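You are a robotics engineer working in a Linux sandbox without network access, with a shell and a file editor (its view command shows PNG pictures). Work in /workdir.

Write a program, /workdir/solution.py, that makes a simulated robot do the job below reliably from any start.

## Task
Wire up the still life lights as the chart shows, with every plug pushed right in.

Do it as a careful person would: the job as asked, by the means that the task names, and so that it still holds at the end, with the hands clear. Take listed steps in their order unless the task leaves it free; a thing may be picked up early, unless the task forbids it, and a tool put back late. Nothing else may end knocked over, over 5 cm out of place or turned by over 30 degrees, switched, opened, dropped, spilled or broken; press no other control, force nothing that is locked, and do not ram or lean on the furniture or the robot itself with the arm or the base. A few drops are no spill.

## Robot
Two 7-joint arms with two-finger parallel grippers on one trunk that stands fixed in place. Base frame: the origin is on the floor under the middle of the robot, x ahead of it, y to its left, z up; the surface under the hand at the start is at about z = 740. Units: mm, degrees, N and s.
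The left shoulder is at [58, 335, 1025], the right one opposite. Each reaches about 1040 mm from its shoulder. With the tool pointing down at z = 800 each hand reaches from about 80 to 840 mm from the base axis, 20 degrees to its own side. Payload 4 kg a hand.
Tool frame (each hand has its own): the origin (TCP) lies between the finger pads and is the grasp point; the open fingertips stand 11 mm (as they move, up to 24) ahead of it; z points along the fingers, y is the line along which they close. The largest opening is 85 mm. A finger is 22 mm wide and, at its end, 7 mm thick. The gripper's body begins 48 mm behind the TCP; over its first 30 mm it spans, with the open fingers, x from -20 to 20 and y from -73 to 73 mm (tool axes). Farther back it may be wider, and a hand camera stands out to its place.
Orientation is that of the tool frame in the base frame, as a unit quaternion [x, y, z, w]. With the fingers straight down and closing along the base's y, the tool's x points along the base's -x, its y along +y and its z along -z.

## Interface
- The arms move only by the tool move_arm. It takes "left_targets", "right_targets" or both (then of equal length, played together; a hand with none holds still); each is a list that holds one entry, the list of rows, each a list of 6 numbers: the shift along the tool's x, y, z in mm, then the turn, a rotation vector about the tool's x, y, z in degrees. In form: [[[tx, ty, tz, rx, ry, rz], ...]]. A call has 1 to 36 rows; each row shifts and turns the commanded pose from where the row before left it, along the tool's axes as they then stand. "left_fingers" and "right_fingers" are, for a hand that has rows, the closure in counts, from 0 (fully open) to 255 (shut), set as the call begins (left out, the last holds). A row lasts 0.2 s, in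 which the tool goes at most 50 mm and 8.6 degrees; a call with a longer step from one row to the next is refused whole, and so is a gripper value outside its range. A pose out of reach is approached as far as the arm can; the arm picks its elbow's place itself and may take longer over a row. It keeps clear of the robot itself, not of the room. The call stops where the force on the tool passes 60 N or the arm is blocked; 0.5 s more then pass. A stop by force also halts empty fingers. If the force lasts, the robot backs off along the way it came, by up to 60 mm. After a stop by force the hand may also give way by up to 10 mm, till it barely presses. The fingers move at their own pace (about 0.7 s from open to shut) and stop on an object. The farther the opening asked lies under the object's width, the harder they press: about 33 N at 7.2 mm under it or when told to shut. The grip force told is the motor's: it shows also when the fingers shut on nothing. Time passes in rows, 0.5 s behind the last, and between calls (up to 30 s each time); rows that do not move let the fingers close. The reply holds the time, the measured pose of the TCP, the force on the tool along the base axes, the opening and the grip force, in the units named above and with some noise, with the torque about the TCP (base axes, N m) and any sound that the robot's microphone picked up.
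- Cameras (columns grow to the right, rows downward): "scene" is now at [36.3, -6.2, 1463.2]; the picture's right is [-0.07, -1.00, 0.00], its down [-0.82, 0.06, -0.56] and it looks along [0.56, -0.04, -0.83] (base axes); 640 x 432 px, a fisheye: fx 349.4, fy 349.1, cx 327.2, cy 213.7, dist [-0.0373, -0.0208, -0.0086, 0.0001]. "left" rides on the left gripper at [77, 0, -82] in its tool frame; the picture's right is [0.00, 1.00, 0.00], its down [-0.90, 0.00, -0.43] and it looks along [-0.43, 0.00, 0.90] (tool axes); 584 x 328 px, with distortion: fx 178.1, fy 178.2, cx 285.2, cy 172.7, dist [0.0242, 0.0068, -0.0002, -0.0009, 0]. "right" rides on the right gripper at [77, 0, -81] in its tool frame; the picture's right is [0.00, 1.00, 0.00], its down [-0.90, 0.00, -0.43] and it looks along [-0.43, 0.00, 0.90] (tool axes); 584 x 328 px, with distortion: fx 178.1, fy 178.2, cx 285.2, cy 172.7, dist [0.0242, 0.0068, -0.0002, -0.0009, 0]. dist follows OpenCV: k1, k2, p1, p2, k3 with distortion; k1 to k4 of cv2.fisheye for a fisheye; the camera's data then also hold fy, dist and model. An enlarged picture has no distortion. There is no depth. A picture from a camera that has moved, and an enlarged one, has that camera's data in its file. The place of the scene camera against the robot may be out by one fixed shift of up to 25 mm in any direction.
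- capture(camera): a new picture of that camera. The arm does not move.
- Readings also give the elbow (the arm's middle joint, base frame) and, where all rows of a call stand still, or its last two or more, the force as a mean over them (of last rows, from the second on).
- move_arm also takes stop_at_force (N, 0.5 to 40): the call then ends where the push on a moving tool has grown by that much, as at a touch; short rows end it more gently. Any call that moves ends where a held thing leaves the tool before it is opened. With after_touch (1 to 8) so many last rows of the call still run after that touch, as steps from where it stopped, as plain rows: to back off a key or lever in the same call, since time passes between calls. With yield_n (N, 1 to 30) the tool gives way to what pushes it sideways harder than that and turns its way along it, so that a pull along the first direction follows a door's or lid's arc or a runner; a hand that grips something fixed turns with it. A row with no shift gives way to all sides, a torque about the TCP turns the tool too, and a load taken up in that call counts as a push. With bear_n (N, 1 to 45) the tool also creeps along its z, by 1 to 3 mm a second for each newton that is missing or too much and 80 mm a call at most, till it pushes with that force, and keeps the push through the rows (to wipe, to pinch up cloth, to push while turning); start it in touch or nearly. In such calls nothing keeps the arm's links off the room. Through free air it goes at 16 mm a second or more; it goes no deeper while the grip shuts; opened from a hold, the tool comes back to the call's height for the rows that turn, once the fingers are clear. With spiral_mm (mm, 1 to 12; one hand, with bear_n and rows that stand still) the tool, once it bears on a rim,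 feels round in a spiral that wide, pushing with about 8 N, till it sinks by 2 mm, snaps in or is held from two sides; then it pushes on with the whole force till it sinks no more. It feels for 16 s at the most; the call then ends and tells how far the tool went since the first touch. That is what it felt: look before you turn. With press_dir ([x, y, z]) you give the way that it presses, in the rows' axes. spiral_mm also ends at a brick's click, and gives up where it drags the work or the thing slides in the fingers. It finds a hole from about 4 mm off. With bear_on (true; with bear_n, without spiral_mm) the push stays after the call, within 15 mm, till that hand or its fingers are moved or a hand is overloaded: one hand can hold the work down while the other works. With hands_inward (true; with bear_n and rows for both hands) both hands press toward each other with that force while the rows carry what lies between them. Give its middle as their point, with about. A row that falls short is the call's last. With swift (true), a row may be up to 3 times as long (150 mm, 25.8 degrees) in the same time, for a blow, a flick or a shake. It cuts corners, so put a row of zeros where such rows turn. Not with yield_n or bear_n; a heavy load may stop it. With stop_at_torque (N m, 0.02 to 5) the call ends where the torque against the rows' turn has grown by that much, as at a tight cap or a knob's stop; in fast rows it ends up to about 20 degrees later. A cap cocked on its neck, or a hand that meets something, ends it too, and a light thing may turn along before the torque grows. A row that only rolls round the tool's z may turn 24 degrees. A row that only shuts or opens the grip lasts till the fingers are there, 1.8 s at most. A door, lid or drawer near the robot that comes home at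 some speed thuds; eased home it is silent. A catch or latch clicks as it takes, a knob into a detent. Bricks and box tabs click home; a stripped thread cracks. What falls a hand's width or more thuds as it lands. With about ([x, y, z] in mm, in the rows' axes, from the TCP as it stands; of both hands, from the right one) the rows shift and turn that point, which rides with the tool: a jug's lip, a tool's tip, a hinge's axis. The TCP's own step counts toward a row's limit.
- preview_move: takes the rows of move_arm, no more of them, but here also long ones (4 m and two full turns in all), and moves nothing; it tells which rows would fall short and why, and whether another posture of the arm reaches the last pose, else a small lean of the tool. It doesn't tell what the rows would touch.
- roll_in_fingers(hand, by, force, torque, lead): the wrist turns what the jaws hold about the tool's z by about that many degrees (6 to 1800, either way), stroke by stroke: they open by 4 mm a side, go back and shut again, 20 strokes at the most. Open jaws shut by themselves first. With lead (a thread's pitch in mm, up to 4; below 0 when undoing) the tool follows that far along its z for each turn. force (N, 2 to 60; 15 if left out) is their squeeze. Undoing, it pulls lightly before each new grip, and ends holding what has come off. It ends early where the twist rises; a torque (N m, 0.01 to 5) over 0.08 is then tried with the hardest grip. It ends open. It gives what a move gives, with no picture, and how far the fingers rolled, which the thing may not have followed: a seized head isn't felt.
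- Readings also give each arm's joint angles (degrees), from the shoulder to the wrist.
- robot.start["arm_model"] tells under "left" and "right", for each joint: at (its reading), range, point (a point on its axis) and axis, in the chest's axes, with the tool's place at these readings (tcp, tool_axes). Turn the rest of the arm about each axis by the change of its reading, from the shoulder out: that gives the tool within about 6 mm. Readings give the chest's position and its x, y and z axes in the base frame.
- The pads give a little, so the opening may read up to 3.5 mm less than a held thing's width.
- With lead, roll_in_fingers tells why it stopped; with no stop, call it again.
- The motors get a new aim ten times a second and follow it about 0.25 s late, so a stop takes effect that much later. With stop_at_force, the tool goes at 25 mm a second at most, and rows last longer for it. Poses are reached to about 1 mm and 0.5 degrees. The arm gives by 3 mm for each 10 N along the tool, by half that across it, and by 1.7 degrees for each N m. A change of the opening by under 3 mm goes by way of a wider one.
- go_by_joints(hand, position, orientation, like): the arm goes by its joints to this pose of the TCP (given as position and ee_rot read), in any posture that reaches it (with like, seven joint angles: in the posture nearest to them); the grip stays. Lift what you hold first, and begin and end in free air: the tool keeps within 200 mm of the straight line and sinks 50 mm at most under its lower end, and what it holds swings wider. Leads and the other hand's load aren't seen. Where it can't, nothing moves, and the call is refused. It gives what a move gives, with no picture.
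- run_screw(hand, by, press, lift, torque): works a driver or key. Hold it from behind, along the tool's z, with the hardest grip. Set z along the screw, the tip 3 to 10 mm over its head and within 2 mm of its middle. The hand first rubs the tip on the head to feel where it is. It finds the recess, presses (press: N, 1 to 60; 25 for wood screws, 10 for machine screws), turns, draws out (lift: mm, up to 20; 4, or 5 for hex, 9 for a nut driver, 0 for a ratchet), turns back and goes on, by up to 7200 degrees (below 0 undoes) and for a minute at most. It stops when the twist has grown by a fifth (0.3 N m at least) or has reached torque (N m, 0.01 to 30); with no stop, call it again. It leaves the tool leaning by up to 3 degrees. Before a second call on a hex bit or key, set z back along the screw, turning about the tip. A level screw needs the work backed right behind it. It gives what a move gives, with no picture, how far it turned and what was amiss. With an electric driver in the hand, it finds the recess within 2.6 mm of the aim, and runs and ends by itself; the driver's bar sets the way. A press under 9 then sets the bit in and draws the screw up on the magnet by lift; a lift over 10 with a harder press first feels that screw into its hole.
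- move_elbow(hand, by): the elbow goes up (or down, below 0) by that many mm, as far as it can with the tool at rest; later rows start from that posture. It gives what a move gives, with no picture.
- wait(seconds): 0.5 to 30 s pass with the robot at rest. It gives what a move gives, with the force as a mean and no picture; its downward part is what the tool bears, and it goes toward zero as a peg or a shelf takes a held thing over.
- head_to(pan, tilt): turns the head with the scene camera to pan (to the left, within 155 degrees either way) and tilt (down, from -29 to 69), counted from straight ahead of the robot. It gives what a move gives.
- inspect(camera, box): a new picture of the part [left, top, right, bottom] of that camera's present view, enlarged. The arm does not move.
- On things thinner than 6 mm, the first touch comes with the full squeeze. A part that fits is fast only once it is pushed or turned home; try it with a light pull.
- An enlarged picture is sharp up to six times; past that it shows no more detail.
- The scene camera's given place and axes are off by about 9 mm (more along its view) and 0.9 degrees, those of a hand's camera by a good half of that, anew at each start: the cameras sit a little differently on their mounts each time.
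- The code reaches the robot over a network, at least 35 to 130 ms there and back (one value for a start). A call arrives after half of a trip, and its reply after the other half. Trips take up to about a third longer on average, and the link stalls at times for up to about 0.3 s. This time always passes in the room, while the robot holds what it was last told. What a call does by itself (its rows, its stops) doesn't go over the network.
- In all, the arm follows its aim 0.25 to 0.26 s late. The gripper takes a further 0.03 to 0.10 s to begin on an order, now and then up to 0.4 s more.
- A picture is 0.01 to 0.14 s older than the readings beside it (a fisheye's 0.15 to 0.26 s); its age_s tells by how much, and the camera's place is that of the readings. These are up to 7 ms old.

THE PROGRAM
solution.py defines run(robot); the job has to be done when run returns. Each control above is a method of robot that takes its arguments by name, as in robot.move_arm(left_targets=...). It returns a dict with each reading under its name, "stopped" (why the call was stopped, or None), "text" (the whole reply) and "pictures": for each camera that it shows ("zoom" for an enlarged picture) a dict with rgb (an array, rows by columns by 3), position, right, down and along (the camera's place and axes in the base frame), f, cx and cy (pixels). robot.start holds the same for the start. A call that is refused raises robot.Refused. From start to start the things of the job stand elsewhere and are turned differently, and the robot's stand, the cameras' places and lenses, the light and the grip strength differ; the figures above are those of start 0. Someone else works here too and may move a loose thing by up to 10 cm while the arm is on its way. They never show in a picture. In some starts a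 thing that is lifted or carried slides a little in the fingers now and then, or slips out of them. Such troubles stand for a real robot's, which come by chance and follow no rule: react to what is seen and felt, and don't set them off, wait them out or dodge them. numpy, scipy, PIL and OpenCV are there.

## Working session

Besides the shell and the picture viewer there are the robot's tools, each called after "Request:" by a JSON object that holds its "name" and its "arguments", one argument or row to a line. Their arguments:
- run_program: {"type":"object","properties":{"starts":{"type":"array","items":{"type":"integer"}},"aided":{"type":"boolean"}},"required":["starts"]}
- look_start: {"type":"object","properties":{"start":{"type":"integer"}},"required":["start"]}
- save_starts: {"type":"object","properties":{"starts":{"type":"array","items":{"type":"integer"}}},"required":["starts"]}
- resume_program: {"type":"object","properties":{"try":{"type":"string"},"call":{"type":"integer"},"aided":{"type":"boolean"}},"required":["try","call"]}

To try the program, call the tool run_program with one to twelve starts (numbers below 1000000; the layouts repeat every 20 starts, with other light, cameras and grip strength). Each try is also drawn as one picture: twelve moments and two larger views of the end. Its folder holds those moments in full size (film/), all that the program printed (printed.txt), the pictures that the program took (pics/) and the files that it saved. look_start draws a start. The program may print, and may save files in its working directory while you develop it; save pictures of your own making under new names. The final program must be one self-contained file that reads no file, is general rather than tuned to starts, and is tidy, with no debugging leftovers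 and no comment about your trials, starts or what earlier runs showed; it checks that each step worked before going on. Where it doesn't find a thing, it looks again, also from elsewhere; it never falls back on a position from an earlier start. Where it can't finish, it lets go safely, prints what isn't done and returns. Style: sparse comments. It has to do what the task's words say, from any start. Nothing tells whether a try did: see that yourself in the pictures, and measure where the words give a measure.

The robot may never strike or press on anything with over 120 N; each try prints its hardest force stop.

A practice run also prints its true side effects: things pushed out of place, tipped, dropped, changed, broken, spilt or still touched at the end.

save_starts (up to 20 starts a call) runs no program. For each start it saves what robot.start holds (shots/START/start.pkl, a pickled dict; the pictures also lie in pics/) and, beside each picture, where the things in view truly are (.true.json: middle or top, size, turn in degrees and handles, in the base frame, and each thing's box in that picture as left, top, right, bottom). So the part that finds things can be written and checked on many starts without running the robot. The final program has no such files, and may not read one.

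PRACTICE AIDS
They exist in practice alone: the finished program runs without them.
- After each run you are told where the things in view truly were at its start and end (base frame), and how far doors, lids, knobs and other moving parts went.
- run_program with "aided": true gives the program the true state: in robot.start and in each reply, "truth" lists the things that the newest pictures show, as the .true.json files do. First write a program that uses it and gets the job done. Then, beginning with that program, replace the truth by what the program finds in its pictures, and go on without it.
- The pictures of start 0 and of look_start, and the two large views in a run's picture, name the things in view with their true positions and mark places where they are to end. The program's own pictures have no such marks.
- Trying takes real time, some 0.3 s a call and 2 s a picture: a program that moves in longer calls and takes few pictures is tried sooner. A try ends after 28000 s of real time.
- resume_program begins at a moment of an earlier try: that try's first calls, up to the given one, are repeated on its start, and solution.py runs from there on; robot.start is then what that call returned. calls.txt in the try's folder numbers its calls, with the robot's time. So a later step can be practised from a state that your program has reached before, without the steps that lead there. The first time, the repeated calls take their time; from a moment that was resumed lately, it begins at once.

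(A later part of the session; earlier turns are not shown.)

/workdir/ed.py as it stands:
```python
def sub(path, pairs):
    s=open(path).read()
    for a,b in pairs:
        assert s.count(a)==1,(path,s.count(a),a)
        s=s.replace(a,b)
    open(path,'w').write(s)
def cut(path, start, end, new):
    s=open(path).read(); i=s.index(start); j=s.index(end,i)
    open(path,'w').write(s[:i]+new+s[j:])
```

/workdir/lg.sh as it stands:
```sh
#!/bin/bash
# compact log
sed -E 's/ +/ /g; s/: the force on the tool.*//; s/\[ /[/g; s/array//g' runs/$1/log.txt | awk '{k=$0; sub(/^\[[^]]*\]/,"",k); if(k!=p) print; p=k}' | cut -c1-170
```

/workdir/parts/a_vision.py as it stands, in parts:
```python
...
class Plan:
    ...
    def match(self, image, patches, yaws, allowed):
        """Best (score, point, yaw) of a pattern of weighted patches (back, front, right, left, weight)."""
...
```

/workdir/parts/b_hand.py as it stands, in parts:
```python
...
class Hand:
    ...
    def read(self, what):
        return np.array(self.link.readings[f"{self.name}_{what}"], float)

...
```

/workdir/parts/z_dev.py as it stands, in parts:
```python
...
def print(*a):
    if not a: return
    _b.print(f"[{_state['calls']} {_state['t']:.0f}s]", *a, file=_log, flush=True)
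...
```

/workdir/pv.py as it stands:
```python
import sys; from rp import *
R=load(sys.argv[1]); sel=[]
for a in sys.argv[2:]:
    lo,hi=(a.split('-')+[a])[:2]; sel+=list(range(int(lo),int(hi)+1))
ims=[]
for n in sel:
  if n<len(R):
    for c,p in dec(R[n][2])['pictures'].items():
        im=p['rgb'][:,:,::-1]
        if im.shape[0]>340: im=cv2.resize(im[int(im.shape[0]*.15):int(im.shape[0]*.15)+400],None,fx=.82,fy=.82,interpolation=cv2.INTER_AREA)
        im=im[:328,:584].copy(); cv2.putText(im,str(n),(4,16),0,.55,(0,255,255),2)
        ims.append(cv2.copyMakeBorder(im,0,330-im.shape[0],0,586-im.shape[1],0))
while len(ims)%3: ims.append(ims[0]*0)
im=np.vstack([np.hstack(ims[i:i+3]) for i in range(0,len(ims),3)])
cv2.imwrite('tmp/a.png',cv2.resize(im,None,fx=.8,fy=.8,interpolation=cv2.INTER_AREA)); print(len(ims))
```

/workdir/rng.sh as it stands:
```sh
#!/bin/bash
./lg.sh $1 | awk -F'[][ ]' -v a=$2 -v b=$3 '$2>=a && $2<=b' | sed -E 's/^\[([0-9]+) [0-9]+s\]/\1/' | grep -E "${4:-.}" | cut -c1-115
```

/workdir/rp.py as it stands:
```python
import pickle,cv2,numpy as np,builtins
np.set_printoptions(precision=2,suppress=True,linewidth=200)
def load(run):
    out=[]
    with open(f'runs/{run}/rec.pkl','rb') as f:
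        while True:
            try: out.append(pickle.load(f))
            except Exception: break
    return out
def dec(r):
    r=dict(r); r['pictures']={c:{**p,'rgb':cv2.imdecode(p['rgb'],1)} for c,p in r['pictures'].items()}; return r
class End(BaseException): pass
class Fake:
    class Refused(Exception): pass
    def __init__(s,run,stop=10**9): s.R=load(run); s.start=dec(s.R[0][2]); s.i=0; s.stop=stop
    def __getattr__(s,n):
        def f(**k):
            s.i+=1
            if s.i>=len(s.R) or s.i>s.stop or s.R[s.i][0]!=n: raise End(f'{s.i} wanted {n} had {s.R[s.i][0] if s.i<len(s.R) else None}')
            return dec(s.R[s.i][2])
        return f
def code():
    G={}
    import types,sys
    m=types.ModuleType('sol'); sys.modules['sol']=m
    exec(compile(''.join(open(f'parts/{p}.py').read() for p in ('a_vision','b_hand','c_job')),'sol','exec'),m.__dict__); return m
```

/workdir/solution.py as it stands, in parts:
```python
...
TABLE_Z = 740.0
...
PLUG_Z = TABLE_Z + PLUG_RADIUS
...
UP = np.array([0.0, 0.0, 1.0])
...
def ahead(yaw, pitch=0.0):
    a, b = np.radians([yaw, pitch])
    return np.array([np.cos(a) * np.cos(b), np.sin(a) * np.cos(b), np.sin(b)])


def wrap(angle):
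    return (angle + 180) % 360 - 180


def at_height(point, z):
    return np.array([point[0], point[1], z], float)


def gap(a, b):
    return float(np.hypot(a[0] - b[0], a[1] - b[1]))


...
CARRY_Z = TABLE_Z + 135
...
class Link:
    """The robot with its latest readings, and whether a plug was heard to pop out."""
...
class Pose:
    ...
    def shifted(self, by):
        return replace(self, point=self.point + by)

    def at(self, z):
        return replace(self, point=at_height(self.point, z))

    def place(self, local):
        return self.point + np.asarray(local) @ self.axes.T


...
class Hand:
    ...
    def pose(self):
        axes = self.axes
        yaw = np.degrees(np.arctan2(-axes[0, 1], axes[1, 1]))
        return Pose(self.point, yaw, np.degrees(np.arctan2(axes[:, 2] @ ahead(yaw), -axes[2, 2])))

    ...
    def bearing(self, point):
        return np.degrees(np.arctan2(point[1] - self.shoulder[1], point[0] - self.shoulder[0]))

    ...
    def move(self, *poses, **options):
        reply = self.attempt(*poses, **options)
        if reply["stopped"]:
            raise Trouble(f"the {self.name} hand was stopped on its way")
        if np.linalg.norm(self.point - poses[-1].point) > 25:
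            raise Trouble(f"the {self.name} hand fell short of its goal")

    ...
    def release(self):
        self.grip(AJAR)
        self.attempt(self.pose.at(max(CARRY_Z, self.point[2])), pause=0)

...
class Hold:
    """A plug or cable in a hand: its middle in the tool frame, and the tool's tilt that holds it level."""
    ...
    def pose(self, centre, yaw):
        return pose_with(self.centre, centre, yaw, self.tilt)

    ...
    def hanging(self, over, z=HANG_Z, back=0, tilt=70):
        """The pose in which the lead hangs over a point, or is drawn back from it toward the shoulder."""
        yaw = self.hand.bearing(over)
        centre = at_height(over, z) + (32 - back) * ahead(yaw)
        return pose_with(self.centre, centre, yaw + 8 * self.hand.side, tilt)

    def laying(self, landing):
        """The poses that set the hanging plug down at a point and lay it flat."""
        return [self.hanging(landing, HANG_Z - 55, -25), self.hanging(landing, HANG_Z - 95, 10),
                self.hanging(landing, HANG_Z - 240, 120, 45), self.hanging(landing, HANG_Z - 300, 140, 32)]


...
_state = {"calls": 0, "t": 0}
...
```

```bash
cd /workdir && cat > t15.py <<'E'
from rp import *
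import sys
R=load(sys.argv[1]); col=sys.argv[2]
for n in range(int(sys.argv[3]),int(sys.argv[4])+1):
    name,k,r=R[n]
    T=[(t.get('centre'),t.get('yaw'),t.get('tilt')) if 'plug' in t['name'] else ('lead',t['centre']) for t in r.get('truth',[]) if col in t['name'] and ('plug' in t['name'] or 'lead' in t['name'])]
    if T and name!='inspect' or n==int(sys.argv[4]): print(n,name[:6],T)
E
python t15.py 015_start17 yellow 55 65; python t15.py 015_start17 black 74 89;  python t15.py 015_start7 yellow 48 68; python pv.py 015_start17 55-60
```

```text
55 move_a [('lead', [446.0, -440.0, 836.0]), ([468.0, -477.0, 989.0], -117.0, 113), ([579.0, -502.0, 752.0], 173.0, 64)]
56 move_a [('lead', [590.0, -576.0, 772.0]), ([600.0, -569.0, 851.0], -113.0, 92), ([757.0, -653.0, 745.0], -139.0, 71)]
57 move_a [('lead', [535.0, -635.0, 691.0]), ([600.0, -568.0, 791.0], -113.0, 92), ([612.0, -666.0, 511.0], -122.0, 19)]
58 move_a [('lead', [518.0, -633.0, 673.0]), ([599.0, -567.0, 747.0], -113.0, 92), ([548.0, -654.0, 483.0], -105.0, 12)]
59 move_a [('lead', [504.0, -645.0, 644.0]), ([598.0, -566.0, 747.0], -78.0, 89), ([499.0, -648.0, 436.0], -117.0, 13)]
60 move_a [('lead', [525.0, -656.0, 606.0]), ([574.0, -568.0, 747.0], 165.0, 90), ([517.0, -638.0, 389.0], -108.0, 13)]
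61 move_a [('lead', [534.0, -670.0, 606.0]), ([573.0, -568.0, 747.0], -39.0, 87), ([541.0, -679.0, 387.0], -116.0, 16)]
62 go_by_ [('lead', [531.0, -668.0, 606.0]), ([574.0, -568.0, 747.0], -41.0, 88), ([533.0, -674.0, 386.0], -115.0, 15)]
65 inspec [('lead', [533.0, -670.0, 606.0]), ([573.0, -568.0, 747.0], -37.0, 87), ([540.0, -681.0, 387.0], -116.0, 16)]
74 move_a [('lead', [474.0, 15.0, 742.0]), ([582.0, 34.0, 746.0], -93.0, 90), ([579.0, -16.0, 747.0], -93.0, 90)]
75 move_a [('lead', [474.0, 15.0, 745.0]), ([582.0, 34.0, 747.0], -93.0, 90), ([579.0, -15.0, 759.0], -93.0, 90)]
76 move_a [('lead', [480.0, 14.0, 777.0]), ([582.0, 34.0, 747.0], -94.0, 90), ([581.0, -16.0, 856.0], -93.0, 90)]
77 move_a [('lead', [571.0, -22.0, 980.0]), ([577.0, 20.0, 762.0], 126.0, 20), ([574.0, 1.0, 1200.0], -62.0, 150)]
78 move_a [('lead', [567.0, -375.0, 1066.0]), ([578.0, -338.0, 842.0], 85.0, 9), ([583.0, -379.0, 1290.0], -98.0, 151)]
79 move_a [('lead', [434.0, -380.0, 833.0]), ([584.0, -403.0, 752.0], -29.0, 63), ([462.0, -371.0, 989.0], -100.0, 113)]
80 move_a [('lead', [576.0, -377.0, 777.0]), ([748.0, -321.0, 752.0], -42.0, 63), ([599.0, -434.0, 858.0], -100.0, 91)]
81 move_a [('lead', [572.0, -361.0, 755.0]), ([746.0, -307.0, 752.0], -47.0, 64), ([598.0, -433.0, 789.0], -100.0, 91)]
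82 move_a [('lead', [562.0, -353.0, 742.0]), ([734.0, -310.0, 747.0], -70.0, 90), ([599.0, -433.0, 748.0], -100.0, 91)]
83 move_a [('lead', [566.0, -347.0, 742.0]), ([733.0, -310.0, 747.0], -70.0, 90), ([606.0, -439.0, 746.0], -122.0, 90)]
84 move_a [('lead', [566.0, -347.0, 742.0]), ([733.0, -310.0, 747.0], -70.0, 90), ([606.0, -439.0, 746.0], -122.0, 90)]
85 move_a [('lead', [566.0, -347.0, 742.0]), ([733.0, -310.0, 747.0], -70.0, 90), ([606.0, -439.0, 746.0], -122.0, 90)]
86 go_by_ [('lead', [566.0, -347.0, 742.0]), ([733.0, -310.0, 747.0], -70.0, 90), ([606.0, -439.0, 746.0], -122.0, 90)]
89 inspec [('lead', [566.0, -347.0, 742.0]), ([733.0, -310.0, 747.0], -70.0, 90), ([606.0, -439.0, 746.0], -122.0, 90)]
48 move_a [('lead', [375.0, -129.0, 743.0]), ([477.0, -173.0, 746.0], -125.0, 90), ([447.0, -214.0, 746.0], -127.0, 90)]
49 move_a [('lead', [375.0, -129.0, 743.0]), ([477.0, -173.0, 746.0], -125.0, 90), ([447.0, -214.0, 746.0], -127.0, 90)]
50 move_a [('lead', [375.0, -129.0, 743.0]), ([477.0, -173.0, 746.0], -125.0, 90), ([447.0, -214.0, 746.0], -127.0, 90)]
51 move_a [('lead', [375.0, -129.0, 743.0]), ([477.0, -173.0, 746.0], -125.0, 90), ([447.0, -214.0, 746.0], -127.0, 90)]
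52 move_a [('lead', [375.0, -129.0, 743.0]), ([477.0, -173.0, 746.0], -125.0, 90), ([447.0, -214.0, 746.0], -127.0, 90)]
53 move_a [('lead', [375.0, -129.0, 743.0]), ([477.0, -173.0, 746.0], -125.0, 90), ([447.0, -215.0, 747.0], -127.0, 90)]
54 move_a [('lead', [375.0, -129.0, 746.0]), ([477.0, -173.0, 747.0], -125.0, 90), ([447.0, -215.0, 758.0], -127.0, 90)]
55 move_a [('lead', [379.0, -134.0, 777.0]), ([477.0, -173.0, 747.0], -125.0, 90), ([447.0, -216.0, 854.0], -127.0, 90)]
56 move_a [('lead', [459.0, -223.0, 982.0]), ([456.0, -192.0, 762.0], 99.0, 9), ([479.0, -201.0, 1202.0], -82.0, 150)]
57 move_a [('lead', [451.0, -583.0, 1064.0]), ([461.0, -565.0, 840.0], 55.0, 10), ([478.0, -586.0, 1288.0], -129.0, 150)]
58 move_a [('lead', [345.0, -500.0, 836.0]), ([481.0, -562.0, 752.0], -42.0, 63), ([375.0, -515.0, 991.0], -128.0, 112)]
59 move_a [('lead', [498.0, -548.0, 778.0]), ([681.0, -527.0, 752.0], -50.0, 64), ([499.0, -626.0, 856.0], -123.0, 91)]
60 move_a [('lead', [501.0, -531.0, 756.0]), ([687.0, -511.0, 752.0], -56.0, 64), ([497.0, -622.0, 790.0], -123.0, 90)]
61 move_a [('lead', [493.0, -510.0, 742.0]), ([676.0, -481.0, 747.0], -75.0, 90), ([496.0, -626.0, 747.0], -124.0, 90)]
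62 move_a [('lead', [499.0, -503.0, 742.0]), ([675.0, -481.0, 747.0], -76.0, 90), ([500.0, -629.0, 746.0], -148.0, 90)]
63 move_a [('lead', [499.0, -503.0, 742.0]), ([675.0, -481.0, 747.0], -76.0, 90), ([500.0, -629.0, 746.0], -148.0, 90)]
64 move_a [('lead', [499.0, -503.0, 742.0]), ([675.0, -481.0, 747.0], -76.0, 90), ([500.0, -629.0, 746.0], -148.0, 90)]
65 go_by_ [('lead', [499.0, -503.0, 742.0]), ([675.0, -481.0, 747.0], -76.0, 90), ([500.0, -629.0, 746.0], -148.0, 90)]
68 inspec [('lead', [499.0, -503.0, 742.0]), ([675.0, -481.0, 747.0], -76.0, 90), ([500.0, -629.0, 746.0], -148.0, 90)]Traceback (most recent call last):
  File "/workdir/pv.py", line 14, in <module>
    im=np.vstack([np.hstack(ims[i:i+3]) for i in range(0,len(ims),3)])
    return _nx.concatenate(arrs, 0, dtype=dtype, casting=casting)
           ~~~~~~~~~~~~~~~^^^^^^^^^^^^^^^^^^^^^^^^^^^^^^^^^^^^^^^
ValueError: need at least one array to concatenate
```

```bash
cd /workdir && cat > t16.py <<'E'
from rp import *
import sys,glob,re
for d in sorted(sum([glob.glob(f'runs/{a}_start*') for a in sys.argv[1:]],[])):
    run=d[5:]; R=load(run)
    L=open(d+'/log.txt').read().split('\n')
    steps=[(int(m[1]),m[2],m[3]) for l in L if (m:=re.match(r'\[(\d+) \d+s\] (CLEAR|BRING) (\w+)',l))]
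    for n0,kind,col in steps:
        for n in range(n0,min(n0+45,len(R)-6)):
            name,k,r=R[n]
            if name!='move_arm' or not r.get('truth'): continue
            h='left' if 'left_targets' in k else 'right'
            if r[h+'_position'][2]>1270:
                def st(i):
                    P=[t for t in R[i][2].get('truth',[]) if t['name']==col+' plug']
                    p=np.array(R[i][2][h+'_position'])
                    P.sort(key=lambda t:np.linalg.norm(np.array(t['centre'])-p))
                    return (np.array(P[-1]['centre']),P[-1]['yaw']+90,P[-1]['tilt'],p) if len(P)==2 else None
                a,b=st(n+1),st(n+2)
                last=[i for i in range(n+3,min(n+25,len(R))) if R[i][0]=='go_by_joints']
                c=st(last[0]) if last else None
                if a and b: print(run[:3],run[9:].rjust(2),kind[:2],col[:3],h[0],'land',a[0].astype(int),int(a[1]),a[2],'hand',(b[3]-a[0])[:2].astype(int),'moved',(b[0]-a[0])[:2].astype(int),b[2],'end',(c[0]-a[0]).astype(int) if c else None, int(c[1]) if c else None)
                break
E
python t16.py 012 014 015
```

```text
012  0 CL yel r land [ 560 -573  749] 79 76 hand [ 38 -46] moved [ -6 -12] 90 end [ 46 -48  -3] -12
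012  0 CL bla r land [ 564 -449  750] 110 76 hand [ 35 -38] moved [ -5 -15] 90 end [ 42 -36  -4] 7
012  0 BR whi r land [ 565 -203  750] 161 76 hand [ 52 113] moved [-1  7] 90 end [ 23 142  -4] 201
012  0 BR gre l land [ 569 -290  750] 236 75 hand [ 55 250] moved [ 9 13] 90 end [10 15 -3] -71
012  0 BR bla r land [544 210 749] 255 79 hand [  94 -105] moved [0 0] 79 end [ 4 -6 -2] 231
012  0 BR yel r land [537 287 750] -66 75 hand [  95 -231] moved [  6 -10] 90 end [  7 -10  -3] 237
012 27 CL yel r land [ 458 -567  749] 54 76 hand [ 34 -54] moved [ -7 -10] 90 end [ 41 -58  -3] -19
012 27 CL bla r land [ 461 -448  750] 65 72 hand [ 33 -44] moved [ -6 -13] 90 end [ 39 -40  -3] -1
012 27 BR whi r land [ 447 -192  750] 113 72 hand [81 94] moved [0 6] 84 end [116 117  30] -1
012 27 BR gre l land [ 469 -254  750] 232 75 hand [ 65 209] moved [7 8] 82 end [ 8  9 -2] -60
012 27 BR bla r land [438 198 749] -65 77 hand [ 93 -99] moved [-1  1] 77 end [-6 -1 -2] 64
012 27 BR yel r land [451 325 749] 267 78 hand [  79 -275] moved [ 5 -8] 90 end [  6 -16  -2] 254
012 31 CL yel r land [ 448 -659  750] 58 76 hand [ 46 -61] moved [ -8 -10] 90 end [ 55 -66  -4] -27
012 31 CL bla r land [ 463 -542  750] 117 76 hand [ 33 -46] moved [ -7 -15] 90 end [ 40 -46  -3] -2
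012 31 BR whi r land [ 457 -279  749] 234 78 hand [80 80] moved [8 9] 90 end [ 38 104  -3] -6
012 31 BR gre l land [ 447 -403  750] 73 76 hand [ 90 256] moved [6 9] 90 end [ 7  9 -3] 109
012 31 BR bla r land [444 102 750] -42 75 hand [  93 -103] moved [1 0] 76 end [-7 -1 -3] 52
012 31 BR yel r land [440 241 749] 268 77 hand [  96 -293] moved [  6 -11] 90 end None None
012 35 CL yel r land [ 382 -549  749] 176 77 hand [ 15 -72] moved [-1 -1] 77 end [ 23 -78  -2] 149
012 35 CL bla r land [ 363 -442  750] 94 74 hand [ 34 -46] moved [ -5 -14] 90 end [ 41 -49  -4] -8
012 35 BR whi l land [ 374 -195  750] 204 75 hand [ 42 100] moved [9 9] 90 end [ 9  9 -3] -52
012 35 BR gre l land [ 370 -305  750] 211 76 hand [ 48 261] moved [12 11] 90 end [13 13 -3] -82
012 35 BR bla r land [341 212 750] -44 75 hand [  86 -111] moved [-2  1] 75 end [-8 -8 -3] 52
012 35 BR yel r land [351 333 749] 155 77 hand [  77 -285] moved [ 11 -11] 90 end None None
014 16 CL yel r land [ 521 -497  750] 223 75 hand [ 27 -75] moved [ 5 13] 90 end [ 34 -77  -4] -56
014 16 CL bla r land [ 517 -391  750] 99 74 hand [ 31 -47] moved [-2 -5] 78 end [ 38 -51  -1] 11
014 16 BR whi l land [ 520 -121  749] 187 77 hand [67 74] moved [11 11] 90 end [10 11 -2] -54
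014 16 BR gre l land [ 502 -280  752] 21 65 hand [ 85 282] moved [ 8 11] 90 end [ 9 12 -5] 107
014 16 BR bla r land [510 267 749] -86 78 hand [  72 -120] moved [  7 -12] 90 end [  7 -12  -2] 242
014 16 BR bla r land [510 267 749] -86 78 hand [  72 -120] moved [  7 -12] 90 end [  7 -12  -2] 242
014 16 BR bla l land [490 269 750] 135 74 hand [  95 -123] moved [  1 -10] 81 end [ 131 -144   30] 180
014 16 BR yel r land [520 368 752] -38 63 hand [  64 -272] moved [29  9] 64 end [-117  -11   -5] -69
014 17 CL yel r land [ 560 -487  750] 226 75 hand [ 31 -76] moved [ 3 10] 83 end [ 36 -79  -4] -54
014 17 CL bla r land [ 559 -385  750] 85 72 hand [ 32 -47] moved [ -2 -10] 79 end [ 38 -43  -2] 7
014 17 BR whi l land [ 547 -137  751] 24 70 hand [ 70 102] moved [0 0] 70 end [0 0 0] 24
014 17 BR gre r land [ 539 -242  749] 213 78 hand [ 81 256] moved [ 7 22] 90 end [123 275  31] 175
014 17 BR gre r land [ 539 -242  749] 213 78 hand [ 81 256] moved [ 7 22] 90 end [123 275  31] 175
014 17 BR bla r land [577 246 750] 149 73 hand [ 57 -87] moved [ 10 -12] 90 end [  9 -12  -3] 50
014 17 BR yel r land [568 369 749] 201 78 hand [  64 -264] moved [ 14 -12] 90 end [ 14 -13  -2] 79
014 17 BR yel r land [568 369 749] 201 78 hand [  64 -264] moved [ 14 -12] 90 end [ 14 -13  -2] 79
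014 18 CL yel r land [ 485 -639  750] 214 75 hand [ 50 -81] moved [8 7] 90 end [ 54 -84  -4] -65
014 18 CL bla r land [ 506 -523  750] 73 73 hand [ 30 -64] moved [-2 -6] 79 end [ 35 -66   1] -9
014 18 BR whi r land [ 496 -280  750] 104 72 hand [80 78] moved [1 2] 78 end [114 104  30] 1
014 18 BR gre l land [ 487 -347  750] 34 72 hand [ 90 198] moved [8 9] 90 end [ 8 10 -3] 122
014 18 BR bla r land [504 128 752] -20 64 hand [  68 -132] moved [34 38] 64 end [-1 -4 -5] 66
014 18 BR yel r land [496 226 750] 155 76 hand [  78 -280] moved [ 10 -22] 90 end [ 10 -32  -3] 81
014 19 CL yel r land [ 423 -620  750] 235 73 hand [ 25 -93] moved [6 7] 86 end [ 28 -99  -3] -67
014 19 CL bla r land [ 405 -565  750] 94 76 hand [ 41 -17] moved [-7 -9] 83 end [ 49 -20   0] -20
014 19 BR whi r land [ 407 -295  750] 96 72 hand [ 66 102] moved [0 9] 86 end [100 124  29] 0
014 19 BR gre l land [ 434 -380  750] 172 74 hand [ 37 237] moved [12 13] 90 end [13 13 -3] -77
014 19 BR bla r land [388 101 752] 269 64 hand [ 86 -99] moved [1 0] 65 end [-15  -4  -4] 45
014 19 BR yel r land [401 218 750] 147 74 hand [  74 -266] moved [ 12 -10] 90 end [ 12 -11  -3] 78
014 19 BR yel r land [401 218 750] 147 74 hand [  74 -266] moved [ 12 -10] 90 end [ 12 -11  -3] 78
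015 11 CL yel r land [ 444 -658  749] 81 77 hand [ 51 -63] moved [ -8 -11] 90 end [ 57 -63  -3] -23
015 11 CL bla r land [ 482 -522  750] 82 74 hand [ 13 -63] moved [ -7 -14] 90 end [ 22 -65  -3] -10
015 11 BR whi r land [ 460 -284  749] 227 78 hand [75 87] moved [ 5 13] 90 end [111 109  31] 0
015 11 BR gre l land [ 453 -411  750] 64 75 hand [ 81 263] moved [7 9] 90 end [ 8  9 -3] 104
015 11 BR gre r land [ 459 -413  750] 85 72 hand [ 76 268] moved [ 6 16] 90 end [ 32 311  -3] 217
015 11 BR bla r land [ 455 -564  747] -64 88 hand [  0 196] moved [0 0] 87 end [ 52 175   3] -26
015 11 BR bla r land [ 455 -564  747] -64 88 hand [  0 196] moved [0 0] 87 end [ 52 175   3] -26
015 11 BR bla r land [ 455 -564  747] -64 88 hand [  0 196] moved [0 0] 87 end [ 52 175   3] -26
015 11 BR bla r land [455 104 748] 254 82 hand [  82 -104] moved [-1  1] 81 end [-5  2 -1] 56
015 11 BR yel r land [ 509 -588  747] 125 90 hand [-54 180] moved [0 0] 90 end [1 1 0] 127
015 11 BR yel r land [474 248 750] 175 76 hand [  62 -298] moved [ 11 -20] 90 end [ 11 -50  -3] 74
015 17 CL yel r land [ 579 -502  752] 263 64 hand [ 13 -63] moved [ 178 -151] 71 end [ -46 -172 -366] -25
015 17 CL bla r land [ 584 -403  752] 61 63 hand [  7 -29] moved [164  82] 63 end [149  93  -5] 20
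015 17 BR whi l land [ 520 -158  749] 75 76 hand [ 97 122] moved [4 4] 83 end [ 5  7 -2] 120
015 17 BR gre r land [ 540 -267  750] 232 76 hand [ 81 281] moved [ 7 23] 90 end [119 300  30] 175
015 17 BR gre r land [ 540 -267  750] 232 76 hand [ 81 281] moved [ 7 23] 90 end [119 300  30] 175
015 17 BR gre l land [ 538 -251  750] 197 76 hand [ 83 264] moved [ 9 11] 90 end [10 13 -3] -66
015 17 BR bla r land [575 245 750] 134 72 hand [ 58 -88] moved [  8 -11] 90 end [  8 -11  -3] 50
015 17 BR yel r land [568 426 838] -74 13 hand [ -71 -142] moved [72 33] 64 end [ 76   3 -91] 257
015 17 BR yel l land [534 350 752] 239 64 hand [  97 -239] moved [34 -9] 90 end [  53 -273   -5] 193
015 18 CL yel r land [ 504 -655  750] 236 75 hand [ 32 -66] moved [7 9] 90 end [ 35 -70  -3] -54
015 18 CL bla r land [ 512 -513  750] 45 71 hand [ 23 -74] moved [ -6 -11] 90 end [ 33 -74  -3] -12
015 18 BR whi r land [ 502 -279  750] 101 72 hand [74 80] moved [0 1] 76 end [108 103  30] 2
015 18 BR gre l land [ 533 -404  750] 40 71 hand [ 42 256] moved [ 8 10] 90 end [ 9 11 -3] 113
015 18 BR gre r land [ 495 -404  750] 100 72 hand [ 79 254] moved [ 6 16] 90 end [ 19 280  -4] 210
015 18 BR bla r land [ 507 -167  751] 46 67 hand [-14 192] moved [0 0] 67 end [ 25 220  -4] 217
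015 18 BR bla l land [452 123 752] 70 65 hand [ 120 -127] moved [ 15 -23] 80 end None None
015 18 BR yel r land [ 491 -651  750] 33 71 hand [ -3 202] moved [3 1] 73 end [ 42 193  -3] 178
015 18 BR yel r land [468 232 750] 174 76 hand [  98 -289] moved [ 11 -11] 90 end [ 12 -11  -3] 73
015  7 CL yel r land [ 481 -562  752] 48 63 hand [ 11 -59] moved [200  35] 64 end [194  81  -5] 14
015  7 CL bla r land [ 433 -465  751] 58 65 hand [ 58 -21] moved [ 2 -5] 90 end [ 63 -22  -5] -2
015  7 BR whi r land [ 431 -191  752] 90 63 hand [99 93] moved [123  96] 90 end [132 116  28] -1
015  7 BR whi r land [ 472 -217  750] 143 76 hand [ 57 122] moved [-1  8] 90 end [ 16 146  -3] 204
015  7 BR gre l land [ 476 -312  749] 188 77 hand [ 52 267] moved [12 12] 90 end [12 13 -2] -75
015  7 BR gre r land [ 367 -355  748] -88 86 hand [160 311] moved [22 47] 90 end [120 338  -2] 14
015  7 BR bla r land [438 113 952] 75 21 hand [ 95 -16] moved [125 -48] 19 end [ 103  -63 -202] 6
015  7 BR bla r land [438 113 952] 75 21 hand [ 95 -16] moved [125 -48] 19 end [ 103  -63 -202] 6
015  7 BR bla l land [438 203 752] 127 64 hand [  95 -103] moved [ 5 -4] 62 end [  49 -127   -5] 1
015  7 BR yel r land [470 330 750] 136 75 hand [  45 -287] moved [  7 -28] 90 end [  7 -29  -3] 76
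015  7 BR yel l land [463 323 750] 93 76 hand [  55 -279] moved [  4 -27] 90 end [  25 -333   -2] -22
```

View /workdir/start0/pics/000_scene.png

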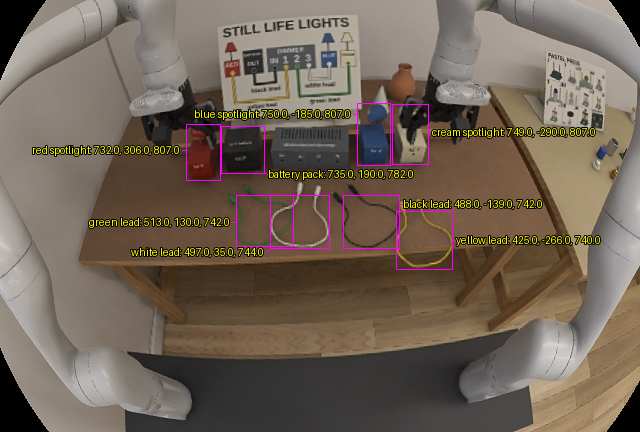

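```bash
cd /workdir && cat > parts/x_land.py <<'E'


def run(robot):
    link = Link(robot)
    name = max(("left", "right"), key=lambda h: robot.start[h + "_position"][2])
    hand = Hand(link, name)
    hold = Hold(hand)
    centre = hand.pose.place(hold.centre)
    landing = at_height(centre - 32 * ahead(hand.bearing(centre)), PLUG_Z) + (20, 0, 0)
    spot = landing + (30, -55, 0)
    def show(tag):
        T = [t for t in _state.get("truth", []) if t["name"].endswith("plug") and gap(t["centre"], landing) < 260 and not t["name"].startswith(("green", "white"))]
        _b.print(tag, [(t["name"][:3], (np.array(t["centre"]) - at_height(landing, 740)).astype(int).tolist(), int(wrap(t["yaw"] + 90)), t["tilt"]) for t in T])
    hand.move(*hold.laying(landing), step=18, blend=3, pause=0); show("laid")
    hand.move(hold.hanging(landing, TABLE_Z + 200, 145, 22), step=18, blend=3, pause=0); show("200")
    hand.move(hold.hanging(landing, TABLE_Z + 160, 140, 15), step=18, blend=3, pause=0); show("160")
    hand.move(hold.pose(spot, hand.bearing(spot)).at(CARRY_Z), step=22, blend=3); show("over")
    hand.move(hold.pose(spot, hand.bearing(spot)).shifted(2 * UP), step=12); show("down")
    hand.release(); show("free")
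E
cat > mk.py <<'E'
import sys,re
extra=[a for a in sys.argv[1:] if a.startswith('x_')]
parts=['a_vision','b_hand','c_job']+extra+([] if 'final' in sys.argv else ['z_dev'])
src=''.join(open(f'parts/{p}.py').read() for p in parts)
if 'final' in sys.argv:
    src=re.sub(r'(?m)^ *note\(.*\n','',src)
compile(src,'solution.py','exec'); open('solution.py','w').write(src)
E
python mk.py x_land
```

```text
(no output)
```

Request:
{"name": "resume_program", "arguments": {
  "try": "015_start17",
  "call": 54,
  "aided": true
}}

```text
start 17: the program ran to its end; ended at 107 s after 8 calls; force stops 0; side effects: none; picture: runs/016_start17/film.png
truly, at the start (base frame, mm): green lead middle [511.0, 239.0, 744.0]; green plug middle [586.0, 317.0, 747.0], turned -59.0 degrees; green plug middle [616.0, 275.0, 746.0], turned -57.0 degrees; white lead middle [498.0, 240.0, 744.0]; white plug middle [601.0, 199.0, 747.0], turned -125.0 degrees; white plug middle [571.0, 156.0, 747.0], turned -128.0 degrees; black lead middle [474.0, 15.0, 742.0]; black plug middle [582.0, 34.0, 746.0], turned -93.0 degrees; black plug middle [580.0, -16.0, 746.0], turned -93.0 degrees; yellow lead middle [502.0, -273.0, 742.0]; yellow plug middle [596.0, -215.0, 746.0], turned -72.0 degrees; yellow plug middle [611.0, -263.0, 746.0], turned -72.0 degrees; blue spotlight middle [750.0, -134.0, 807.0], turned -90.0 degrees; cream spotlight middle [749.0, -240.0, 807.0], turned -90.0 degrees; lamp dimmer middle [725.0, 53.0, 777.0], turned -95.0 degrees
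truly, at the end (base frame, mm): green lead middle [511.0, 239.0, 744.0]; green plug middle [586.0, 317.0, 747.0], turned -59.0 degrees; green plug middle [616.0, 275.0, 746.0], turned -57.0 degrees; white lead middle [498.0, 240.0, 744.0]; white plug middle [601.0, 199.0, 747.0], turned -125.0 degrees; white plug middle [571.0, 156.0, 747.0], turned -128.0 degrees; black lead middle [474.0, 15.0, 742.0]; black plug middle [582.0, 34.0, 746.0], turned -93.0 degrees; black plug middle [580.0, -16.0, 746.0], turned -93.0 degrees; yellow lead middle [528.0, -447.0, 746.0]; yellow plug middle [597.0, -569.0, 747.0], turned -144.0 degrees; yellow plug middle [575.0, -479.0, 747.0], turned -120.0 degrees; cream spotlight middle [749.0, -240.0, 807.0], turned -90.0 degrees; plaster cube middle [970.0, -390.0, 770.0], turned -60.0 degrees
laid [('yel', [-101, 37, 248], -27, 112), ('yel', [3, 21, 10], -136, 75)]
200 [('yel', [-106, 37, 197], -27, 102), ('yel', [2, 22, 10], -122, 72)]
160 [('yel', [-100, 35, 158], -28, 96), ('yel', [3, 24, 11], -95, 71)]
over [('yel', [29, -55, 113], -24, 91), ('yel', [6, 34, 7], -33, 90)]
down [('yel', [30, -53, 7], -23, 90), ('yel', [6, 35, 7], -30, 90)]
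free [('yel', [28, -54, 7], -54, 90), ('yel', [6, 35, 7], -30, 90)]
```

Request:
{"name": "resume_program", "arguments": {
  "try": "015_start7",
  "call": 57,
  "aided": true
}}

```text
start 7: the program ran to its end; ended at 113 s after 8 calls; force stops 0; side effects: none; picture: runs/017_start7/film.png
truly, at the start (base frame, mm): green lead middle [430.0, 265.0, 742.0]; green plug middle [525.0, 321.0, 746.0], turned -73.0 degrees; green plug middle [540.0, 273.0, 746.0], turned -73.0 degrees; white lead middle [375.0, 76.0, 744.0]; white plug middle [471.0, 130.0, 746.0], turned -74.0 degrees; white plug middle [484.0, 82.0, 746.0], turned -74.0 degrees; black lead middle [356.0, -47.0, 743.0]; black plug middle [464.0, -33.0, 746.0], turned -97.0 degrees; black plug middle [462.0, -84.0, 747.0], turned -99.0 degrees; yellow lead middle [375.0, -129.0, 743.0]; yellow plug middle [477.0, -173.0, 746.0], turned -125.0 degrees; yellow plug middle [447.0, -214.0, 746.0], turned -127.0 degrees; red spotlight middle [644.0, 304.0, 807.0], turned -89.0 degrees; battery pack middle [617.0, 181.0, 782.0], turned -83.0 degrees; blue spotlight middle [649.0, -183.0, 807.0], turned -89.0 degrees; cream spotlight middle [649.0, -290.0, 807.0], turned -90.0 degrees
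truly, at the end (base frame, mm): green lead middle [430.0, 265.0, 742.0]; green plug middle [525.0, 321.0, 746.0], turned -73.0 degrees; green plug middle [540.0, 273.0, 746.0], turned -73.0 degrees; white lead middle [375.0, 75.0, 743.0]; white plug middle [471.0, 130.0, 746.0], turned -74.0 degrees; white plug middle [484.0, 82.0, 746.0], turned -74.0 degrees; black lead middle [356.0, -69.0, 743.0]; black plug middle [464.0, -34.0, 747.0], turned -96.0 degrees; black plug middle [450.0, -187.0, 746.0], turned -136.0 degrees; yellow lead middle [378.0, -582.0, 742.0]; yellow plug middle [458.0, -586.0, 747.0], turned -110.0 degrees; yellow plug middle [503.0, -620.0, 746.0], turned -106.0 degrees; cream spotlight middle [649.0, -290.0, 807.0], turned -90.0 degrees; plaster cube middle [870.0, -440.0, 770.0], turned -60.0 degrees
laid [('yel', [-4, -5, 9], 68, 77), ('yel', [-94, 51, 251], -38, 113)]
200 [('yel', [-5, -6, 10], 54, 74), ('yel', [-98, 54, 199], -38, 102)]
160 [('yel', [-6, -6, 10], 49, 72), ('yel', [-94, 54, 158], -38, 95)]
over [('yel', [-13, -15, 7], -20, 90), ('yel', [28, -56, 116], -33, 91)]
down [('yel', [-13, -16, 7], -20, 90), ('yel', [30, -52, 8], -33, 91)]
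free [('yel', [-13, -16, 7], -20, 90), ('yel', [31, -50, 6], -16, 90)]
```

```bash
cd /workdir && python - <<'E'
from ed import *
sub('parts/x_land.py',[("at_height(centre - 32 * ahead(hand.bearing(centre)), PLUG_Z) + (20, 0, 0)","at_height(centre + 108 * ahead(hand.bearing(centre)), PLUG_Z)"),
('    hand.move(*hold.laying(landing), step=18, blend=3, pause=0); show("laid")\n','    show("laid")\n'),
('name = max(("left", "right"), key=lambda h: robot.start[h + "_position"][2])','name = "right"')])
E
python mk.py x_land
```

```text
(no output)
```

Request:
{"name": "resume_program", "arguments": {
  "try": "015_start17",
  "call": 55,
  "aided": true
}}

```text
start 17: the program ran to its end; ended at 107 s after 7 calls; force stops 0; side effects: none; picture: runs/018_start17/film.png
truly, at the start (base frame, mm): green lead middle [511.0, 239.0, 744.0]; green plug middle [586.0, 317.0, 747.0], turned -59.0 degrees; green plug middle [616.0, 275.0, 746.0], turned -57.0 degrees; white lead middle [498.0, 240.0, 744.0]; white plug middle [601.0, 199.0, 747.0], turned -125.0 degrees; white plug middle [571.0, 156.0, 747.0], turned -128.0 degrees; black lead middle [474.0, 15.0, 742.0]; black plug middle [582.0, 34.0, 746.0], turned -93.0 degrees; black plug middle [580.0, -16.0, 746.0], turned -93.0 degrees; yellow lead middle [502.0, -273.0, 742.0]; yellow plug middle [596.0, -215.0, 746.0], turned -72.0 degrees; yellow plug middle [611.0, -263.0, 746.0], turned -72.0 degrees; blue spotlight middle [750.0, -134.0, 807.0], turned -90.0 degrees; cream spotlight middle [749.0, -240.0, 807.0], turned -90.0 degrees; lamp dimmer middle [725.0, 53.0, 777.0], turned -95.0 degrees
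truly, at the end (base frame, mm): green lead middle [511.0, 239.0, 744.0]; white lead middle [498.0, 240.0, 744.0]; black lead middle [474.0, 15.0, 742.0]; yellow lead middle [528.0, -459.0, 745.0]; yellow plug middle [597.0, -568.0, 746.0], turned -136.0 degrees; yellow plug middle [592.0, -484.0, 747.0], turned -114.0 degrees; cream spotlight middle [749.0, -240.0, 807.0], turned -90.0 degrees; plaster cube middle [970.0, -390.0, 770.0], turned -60.0 degrees
laid [('yel', [-100, 34, 249], -26, 113), ('yel', [12, 15, 12], -97, 63)]
200 [('yel', [-105, 36, 197], -26, 102), ('yel', [17, 14, 12], -88, 63)]
160 [('yel', [-100, 35, 160], -26, 95), ('yel', [18, 14, 12], -80, 64)]
over [('yel', [31, -54, 113], -23, 91), ('yel', [22, 23, 7], -27, 90)]
down [('yel', [30, -55, 7], -23, 90), ('yel', [21, 23, 7], -25, 90)]
free [('yel', [29, -56, 6], -46, 90), ('yel', [24, 27, 7], -24, 90)]
```

Request:
{"name": "resume_program", "arguments": {
  "try": "015_start7",
  "call": 58,
  "aided": true
}}

```text
start 7: the program ran to its end; ended at 113 s after 7 calls; force stops 0; side effects: none; picture: runs/019_start7/film.png
truly, at the start (base frame, mm): green lead middle [430.0, 265.0, 742.0]; green plug middle [525.0, 321.0, 746.0], turned -73.0 degrees; green plug middle [540.0, 273.0, 746.0], turned -73.0 degrees; white lead middle [375.0, 76.0, 744.0]; white plug middle [471.0, 130.0, 746.0], turned -74.0 degrees; white plug middle [484.0, 82.0, 746.0], turned -74.0 degrees; black lead middle [356.0, -47.0, 743.0]; black plug middle [464.0, -33.0, 746.0], turned -97.0 degrees; black plug middle [462.0, -84.0, 747.0], turned -99.0 degrees; yellow lead middle [375.0, -129.0, 743.0]; yellow plug middle [477.0, -173.0, 746.0], turned -125.0 degrees; yellow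 plug middle [447.0, -214.0, 746.0], turned -127.0 degrees; red spotlight middle [644.0, 304.0, 807.0], turned -89.0 degrees; battery pack middle [617.0, 181.0, 782.0], turned -83.0 degrees; blue spotlight middle [649.0, -183.0, 807.0], turned -89.0 degrees; cream spotlight middle [649.0, -290.0, 807.0], turned -90.0 degrees
truly, at the end (base frame, mm): green lead middle [430.0, 265.0, 742.0]; white lead middle [375.0, 75.0, 743.0]; white plug middle [471.0, 130.0, 746.0], turned -74.0 degrees; white plug middle [484.0, 82.0, 746.0], turned -74.0 degrees; black lead middle [356.0, -69.0, 743.0]; black plug middle [464.0, -34.0, 747.0], turned -96.0 degrees; black plug middle [450.0, -187.0, 746.0], turned -136.0 degrees; yellow lead middle [375.0, -579.0, 742.0]; yellow plug middle [456.0, -585.0, 747.0], turned -111.0 degrees; yellow plug middle [500.0, -621.0, 746.0], turned -108.0 degrees; cream spotlight middle [649.0, -290.0, 807.0], turned -90.0 degrees; plaster cube middle [870.0, -440.0, 770.0], turned -60.0 degrees
laid [('yel', [-4, -5, 10], 67, 76), ('yel', [-93, 53, 251], -38, 112)]
200 [('yel', [-5, -6, 10], 42, 74), ('yel', [-99, 55, 199], -38, 103)]
160 [('yel', [-7, -7, 10], 31, 72), ('yel', [-93, 53, 158], -38, 95)]
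over [('yel', [-13, -15, 7], -21, 90), ('yel', [28, -55, 115], -33, 90)]
down [('yel', [-13, -16, 7], -21, 90), ('yel', [30, -53, 6], -33, 90)]
free [('yel', [-13, -16, 7], -21, 90), ('yel', [30, -52, 6], -18, 90)]
```

Request:
{"name": "resume_program", "arguments": {
  "try": "015_start17",
  "call": 79,
  "aided": true
}}

```text
start 17: the program ran to its end; ended at 158 s after 7 calls; force stops 0; side effects: none; picture: runs/020_start17/film.png
truly, at the start (base frame, mm): green lead middle [511.0, 239.0, 744.0]; green plug middle [586.0, 317.0, 747.0], turned -59.0 degrees; green plug middle [616.0, 275.0, 746.0], turned -57.0 degrees; white lead middle [498.0, 240.0, 744.0]; white plug middle [601.0, 199.0, 747.0], turned -125.0 degrees; white plug middle [571.0, 156.0, 747.0], turned -128.0 degrees; black lead middle [474.0, 15.0, 742.0]; black plug middle [582.0, 34.0, 746.0], turned -93.0 degrees; black plug middle [580.0, -16.0, 746.0], turned -93.0 degrees; yellow lead middle [502.0, -273.0, 742.0]; yellow plug middle [596.0, -215.0, 746.0], turned -72.0 degrees; yellow plug middle [611.0, -263.0, 746.0], turned -72.0 degrees; blue spotlight middle [750.0, -134.0, 807.0], turned -90.0 degrees; cream spotlight middle [749.0, -240.0, 807.0], turned -90.0 degrees; lamp dimmer middle [725.0, 53.0, 777.0], turned -95.0 degrees
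truly, at the end (base frame, mm): green lead middle [511.0, 239.0, 744.0]; white lead middle [498.0, 240.0, 744.0]; black lead middle [486.0, -411.0, 742.0]; black plug middle [590.0, -365.0, 747.0], turned -77.0 degrees; black plug middle [599.0, -437.0, 746.0], turned -94.0 degrees; yellow lead middle [558.0, -574.0, 742.0]; yellow plug middle [607.0, -565.0, 746.0], turned -108.0 degrees; yellow plug middle [713.0, -586.0, 747.0], turned -96.0 degrees; cream spotlight middle [749.0, -240.0, 807.0], turned -90.0 degrees; blue spotlight middle [750.0, -134.0, 807.0], turned -90.0 degrees; plaster cube middle [970.0, -390.0, 770.0], turned -60.0 degrees; plaster cone middle [940.0, -190.0, 790.0], turned -90.0 degrees
laid [('bla', [14, 30, 12], 74, 63), ('bla', [-107, 9, 249], -15, 113), ('yel', [37, -183, 6], -18, 90), ('yel', [143, -204, 7], -6, 90)]
200 [('bla', [22, 30, 12], 73, 63), ('bla', [-112, 10, 201], -15, 103), ('yel', [37, -183, 6], -18, 90), ('yel', [143, -204, 7], -6, 90)]
160 [('bla', [24, 29, 12], 67, 63), ('bla', [-108, 10, 160], -14, 97), ('yel', [37, -183, 6], -18, 90), ('yel', [143, -204, 7], -6, 90)]
over [('bla', [20, 17, 7], 13, 90), ('bla', [29, -54, 114], -11, 91), ('yel', [37, -183, 6], -18, 90), ('yel', [143, -204, 7], -6, 90)]
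down [('bla', [20, 16, 7], 13, 90), ('bla', [28, -55, 9], -11, 91), ('yel', [37, -183, 6], -18, 90), ('yel', [143, -204, 7], -6, 90)]
free [('bla', [20, 16, 7], 13, 90), ('bla', [29, -55, 6], -4, 90), ('yel', [37, -183, 6], -18, 90), ('yel', [143, -204, 7], -6, 90)]
```

```bash
cd /workdir && for s in 7 11 17 18; do ./rng.sh 015_start$s 0 9999 'SEARCH' ; done; grep -A1 SEARCH runs/015_start*/log.txt | grep plugs | cut -c1-220; ./rng.sh 015_start7 380 640 | head -90
```

```text
127 SEARCH white
125 SEARCH white
124 SEARCH white
122 SEARCH white
320 SEARCH black
352 SEARCH black
385 SEARCH black
runs/015_start11/log.txt-[137 263s]  white plugs [(array([-115., -172.]), -28, 1.28), (array([-99., 703.]), -6, 1.01)]
runs/015_start17/log.txt-[136 257s]  white plugs [(array([-153., -211.]), -60, 1.3)]
runs/015_start18/log.txt-[134 260s]  white plugs [(array([-119., -171.]), -8, 1.29), (array([-84., 703.]), -4, 1.07)]
runs/015_start18/log.txt-[332 612s]  black plugs [(array([-109., -443.]), -142, 1.08), (array([-116., -424.]), -128, 1.07)]
runs/015_start18/log.txt-[364 667s]  black plugs [(array([-117., -424.]), -130, 1.1), (array([-109., -443.]), -140, 1.07)]
runs/015_start18/log.txt-[397 723s]  black plugs [(array([-118., -424.]), -130, 1.1), (array([-109., -443.]), -142, 1.09)]
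runs/015_start7/log.txt-[139 270s]  white plugs [(array([-22., -93.]), -12, 1.29), (array([-157.,  703.]), -4, 1.06)]
380 landing [457.8 199.5 740. ] True
381 NOTE inject: drop
382 > heard: thud
384 Looking again: the black lead slipped in the fingers.
391 BRING black
393 black plugs [(([-157., -546.]), 110, 1.06)]
394 right takes [-157. -546.] skew 0 cost 63 crowd 83.0
399 plug [-141.9 -538.6 7. ] yaw 109.9 pitch -1.9 misfit 0.08
403 > stopped in row 7 (right hand)
404 grasp off [0.2 1.7 0.8] force [-1. -0.3 2.3] width 12.8
406 landing [457.8 199.5 740. ] True
412 IN off [0.2 0.2 0. ] yaw -1.8
412 yaw -1.8 True
416 ring off [-0.3 0. 0. ]
420 push [-6.2 2.2 -0.1] force [-11.6 -0.4 1.8]
421 Looking again: the black plug did not snap into IN.
423 aside at [-101.6 75. 6.5]
425 > stopped in row 10 (right hand)
434 CONNECT black
434 black plugs [(([-38., 50.]), -24, 1.25), (([-100., 72.]), -6, 1.13)]
437 left takes [-38. 50.] skew 15 cost 31 crowd 0.0
441 plug [-42. 50. 9.9] yaw -20.7 pitch -16.7 misfit 0.09
445 grasp off [0.7 -1.3 0.3] force [-0.8 0. -0.4] width 12.8
448 aside at [-101.6 75. 6.5]
450 > stopped in row 10 (left hand)
457 CONNECT black
457 black plugs [(([-97., 42.]), -26, 1.27), (([-98., 77.]), -14, 1.24)]
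460 left takes [-98. 77.] skew 0 cost -25 crowd 0.0
464 plug [-98.4 74.7 9.4] yaw -12.2 pitch -14.4 misfit 0.06
469 grasp off [-1.3 -0.8 0.6] force [0. 0.1 0.2] width 12.8
472 aside at [-111.6 75. 6.5]
481 CONNECT black
481 black plugs [(([-98., 42.]), -22, 1.27), (([-105., 77.]), -14, 1.24)]
484 left takes [-98. 42.] skew 0 cost -25 crowd 0.0
488 plug [-97.2 41.7 7.1] yaw -22.4 pitch 0.3 misfit 0.06
493 > stopped in row 6 (left hand)
495 grasp off [0.3 -0.1 -0.3] force [-0.7 -0.5 0.4] width 12.8
499 IN off [3.1 0.7 0. ] yaw -1.8
499 yaw -2.8 True
504 ring off [-0.3 0.2 0. ]
507 push [-2.9 -0.1 0. ] force [-9.6 1. 1.4]
508 > heard: snap
508 push [0.4 -0.1 -0.1] force [-6.3 0.7 0.9]
515 CONNECT black
515 black plugs [(([-25., 114.]), -2, 1.19)]
517 BRING black
519 NOTE unplug IN
526 grasp off [0.5 -0.9 -0.9] force [-0.5 1.5 -0.2] width 12.7
527 > heard: pop
528 landing [457.8 199.5 740. ] True
533 aside at [-101.6 74.9 6.5]
542 CONNECT black
542 black plugs [(([-138., 189.]), 58, 1.24), (([-96., 77.]), 2, 1.23)]
545 left takes [-96. 77.] skew 0 cost -24 crowd 0.0
549 plug [-96.3 75. 6.8] yaw 1.0 pitch -0.8 misfit 0.06
556 grasp off [1.3 0.6 -0.4] force [-0.7 -0.4 -0.4] width 13.3
560 NOTE ring by outline
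560 IN off [-18.5 -3.9 0. ] yaw -2.8
560 yaw 3.2 True
564 ring off [0.3 0. 0. ]
568 push [-3. 0.1 0.5] force [-8.3 0. 2.4]
569 > heard: snap
569 push [1. 0.4 0.6] force [-7.6 -0.6 2.1]
576 CONNECT black
576 black plugs [(([-136., 194.]), 62, 1.25)]
579 left takes [-136. 194.] skew 0 cost -42 crowd 0.0
583 plug [-138.1 187.3 9.3] yaw 56.0 pitch -16.5 misfit 0.08
588 grasp off [-0.1 -0.8 0.3] force [-0.1 0.3 0.4] width 12.5
591 aside at [-106.1 182.1 6.5]
600 CONNECT black
600 black plugs [(([-95., 192.]), 30, 1.22)]
603 left takes [-95. 192.] skew 0 cost -32 crowd 0.0
607 plug [-99. 185.1 9.7] yaw 26.8 pitch -16.6 misfit 0.09
613 grasp off [0.2 -1.9 -0.2] force [-0.8 -0.2 0.3] width 12.9
616 aside at [-106.1 182.1 6.5]
618 > stopped in row 11 (left hand)
625 CONNECT black
625 black plugs [(([-96., 191.]), 28, 1.19)]
628 left takes [-96. 191.] skew 0 cost -29 crowd 0.0
632 plug [-100.7 184.1 9.6] yaw 24.5 pitch -15.6 misfit 0.05
637 grasp off [-0.5 -1.3 -0.5] force [-0.9 -0.3 -0.3] width 13.0
640 aside at [-106.1 182.1 6.5]
```

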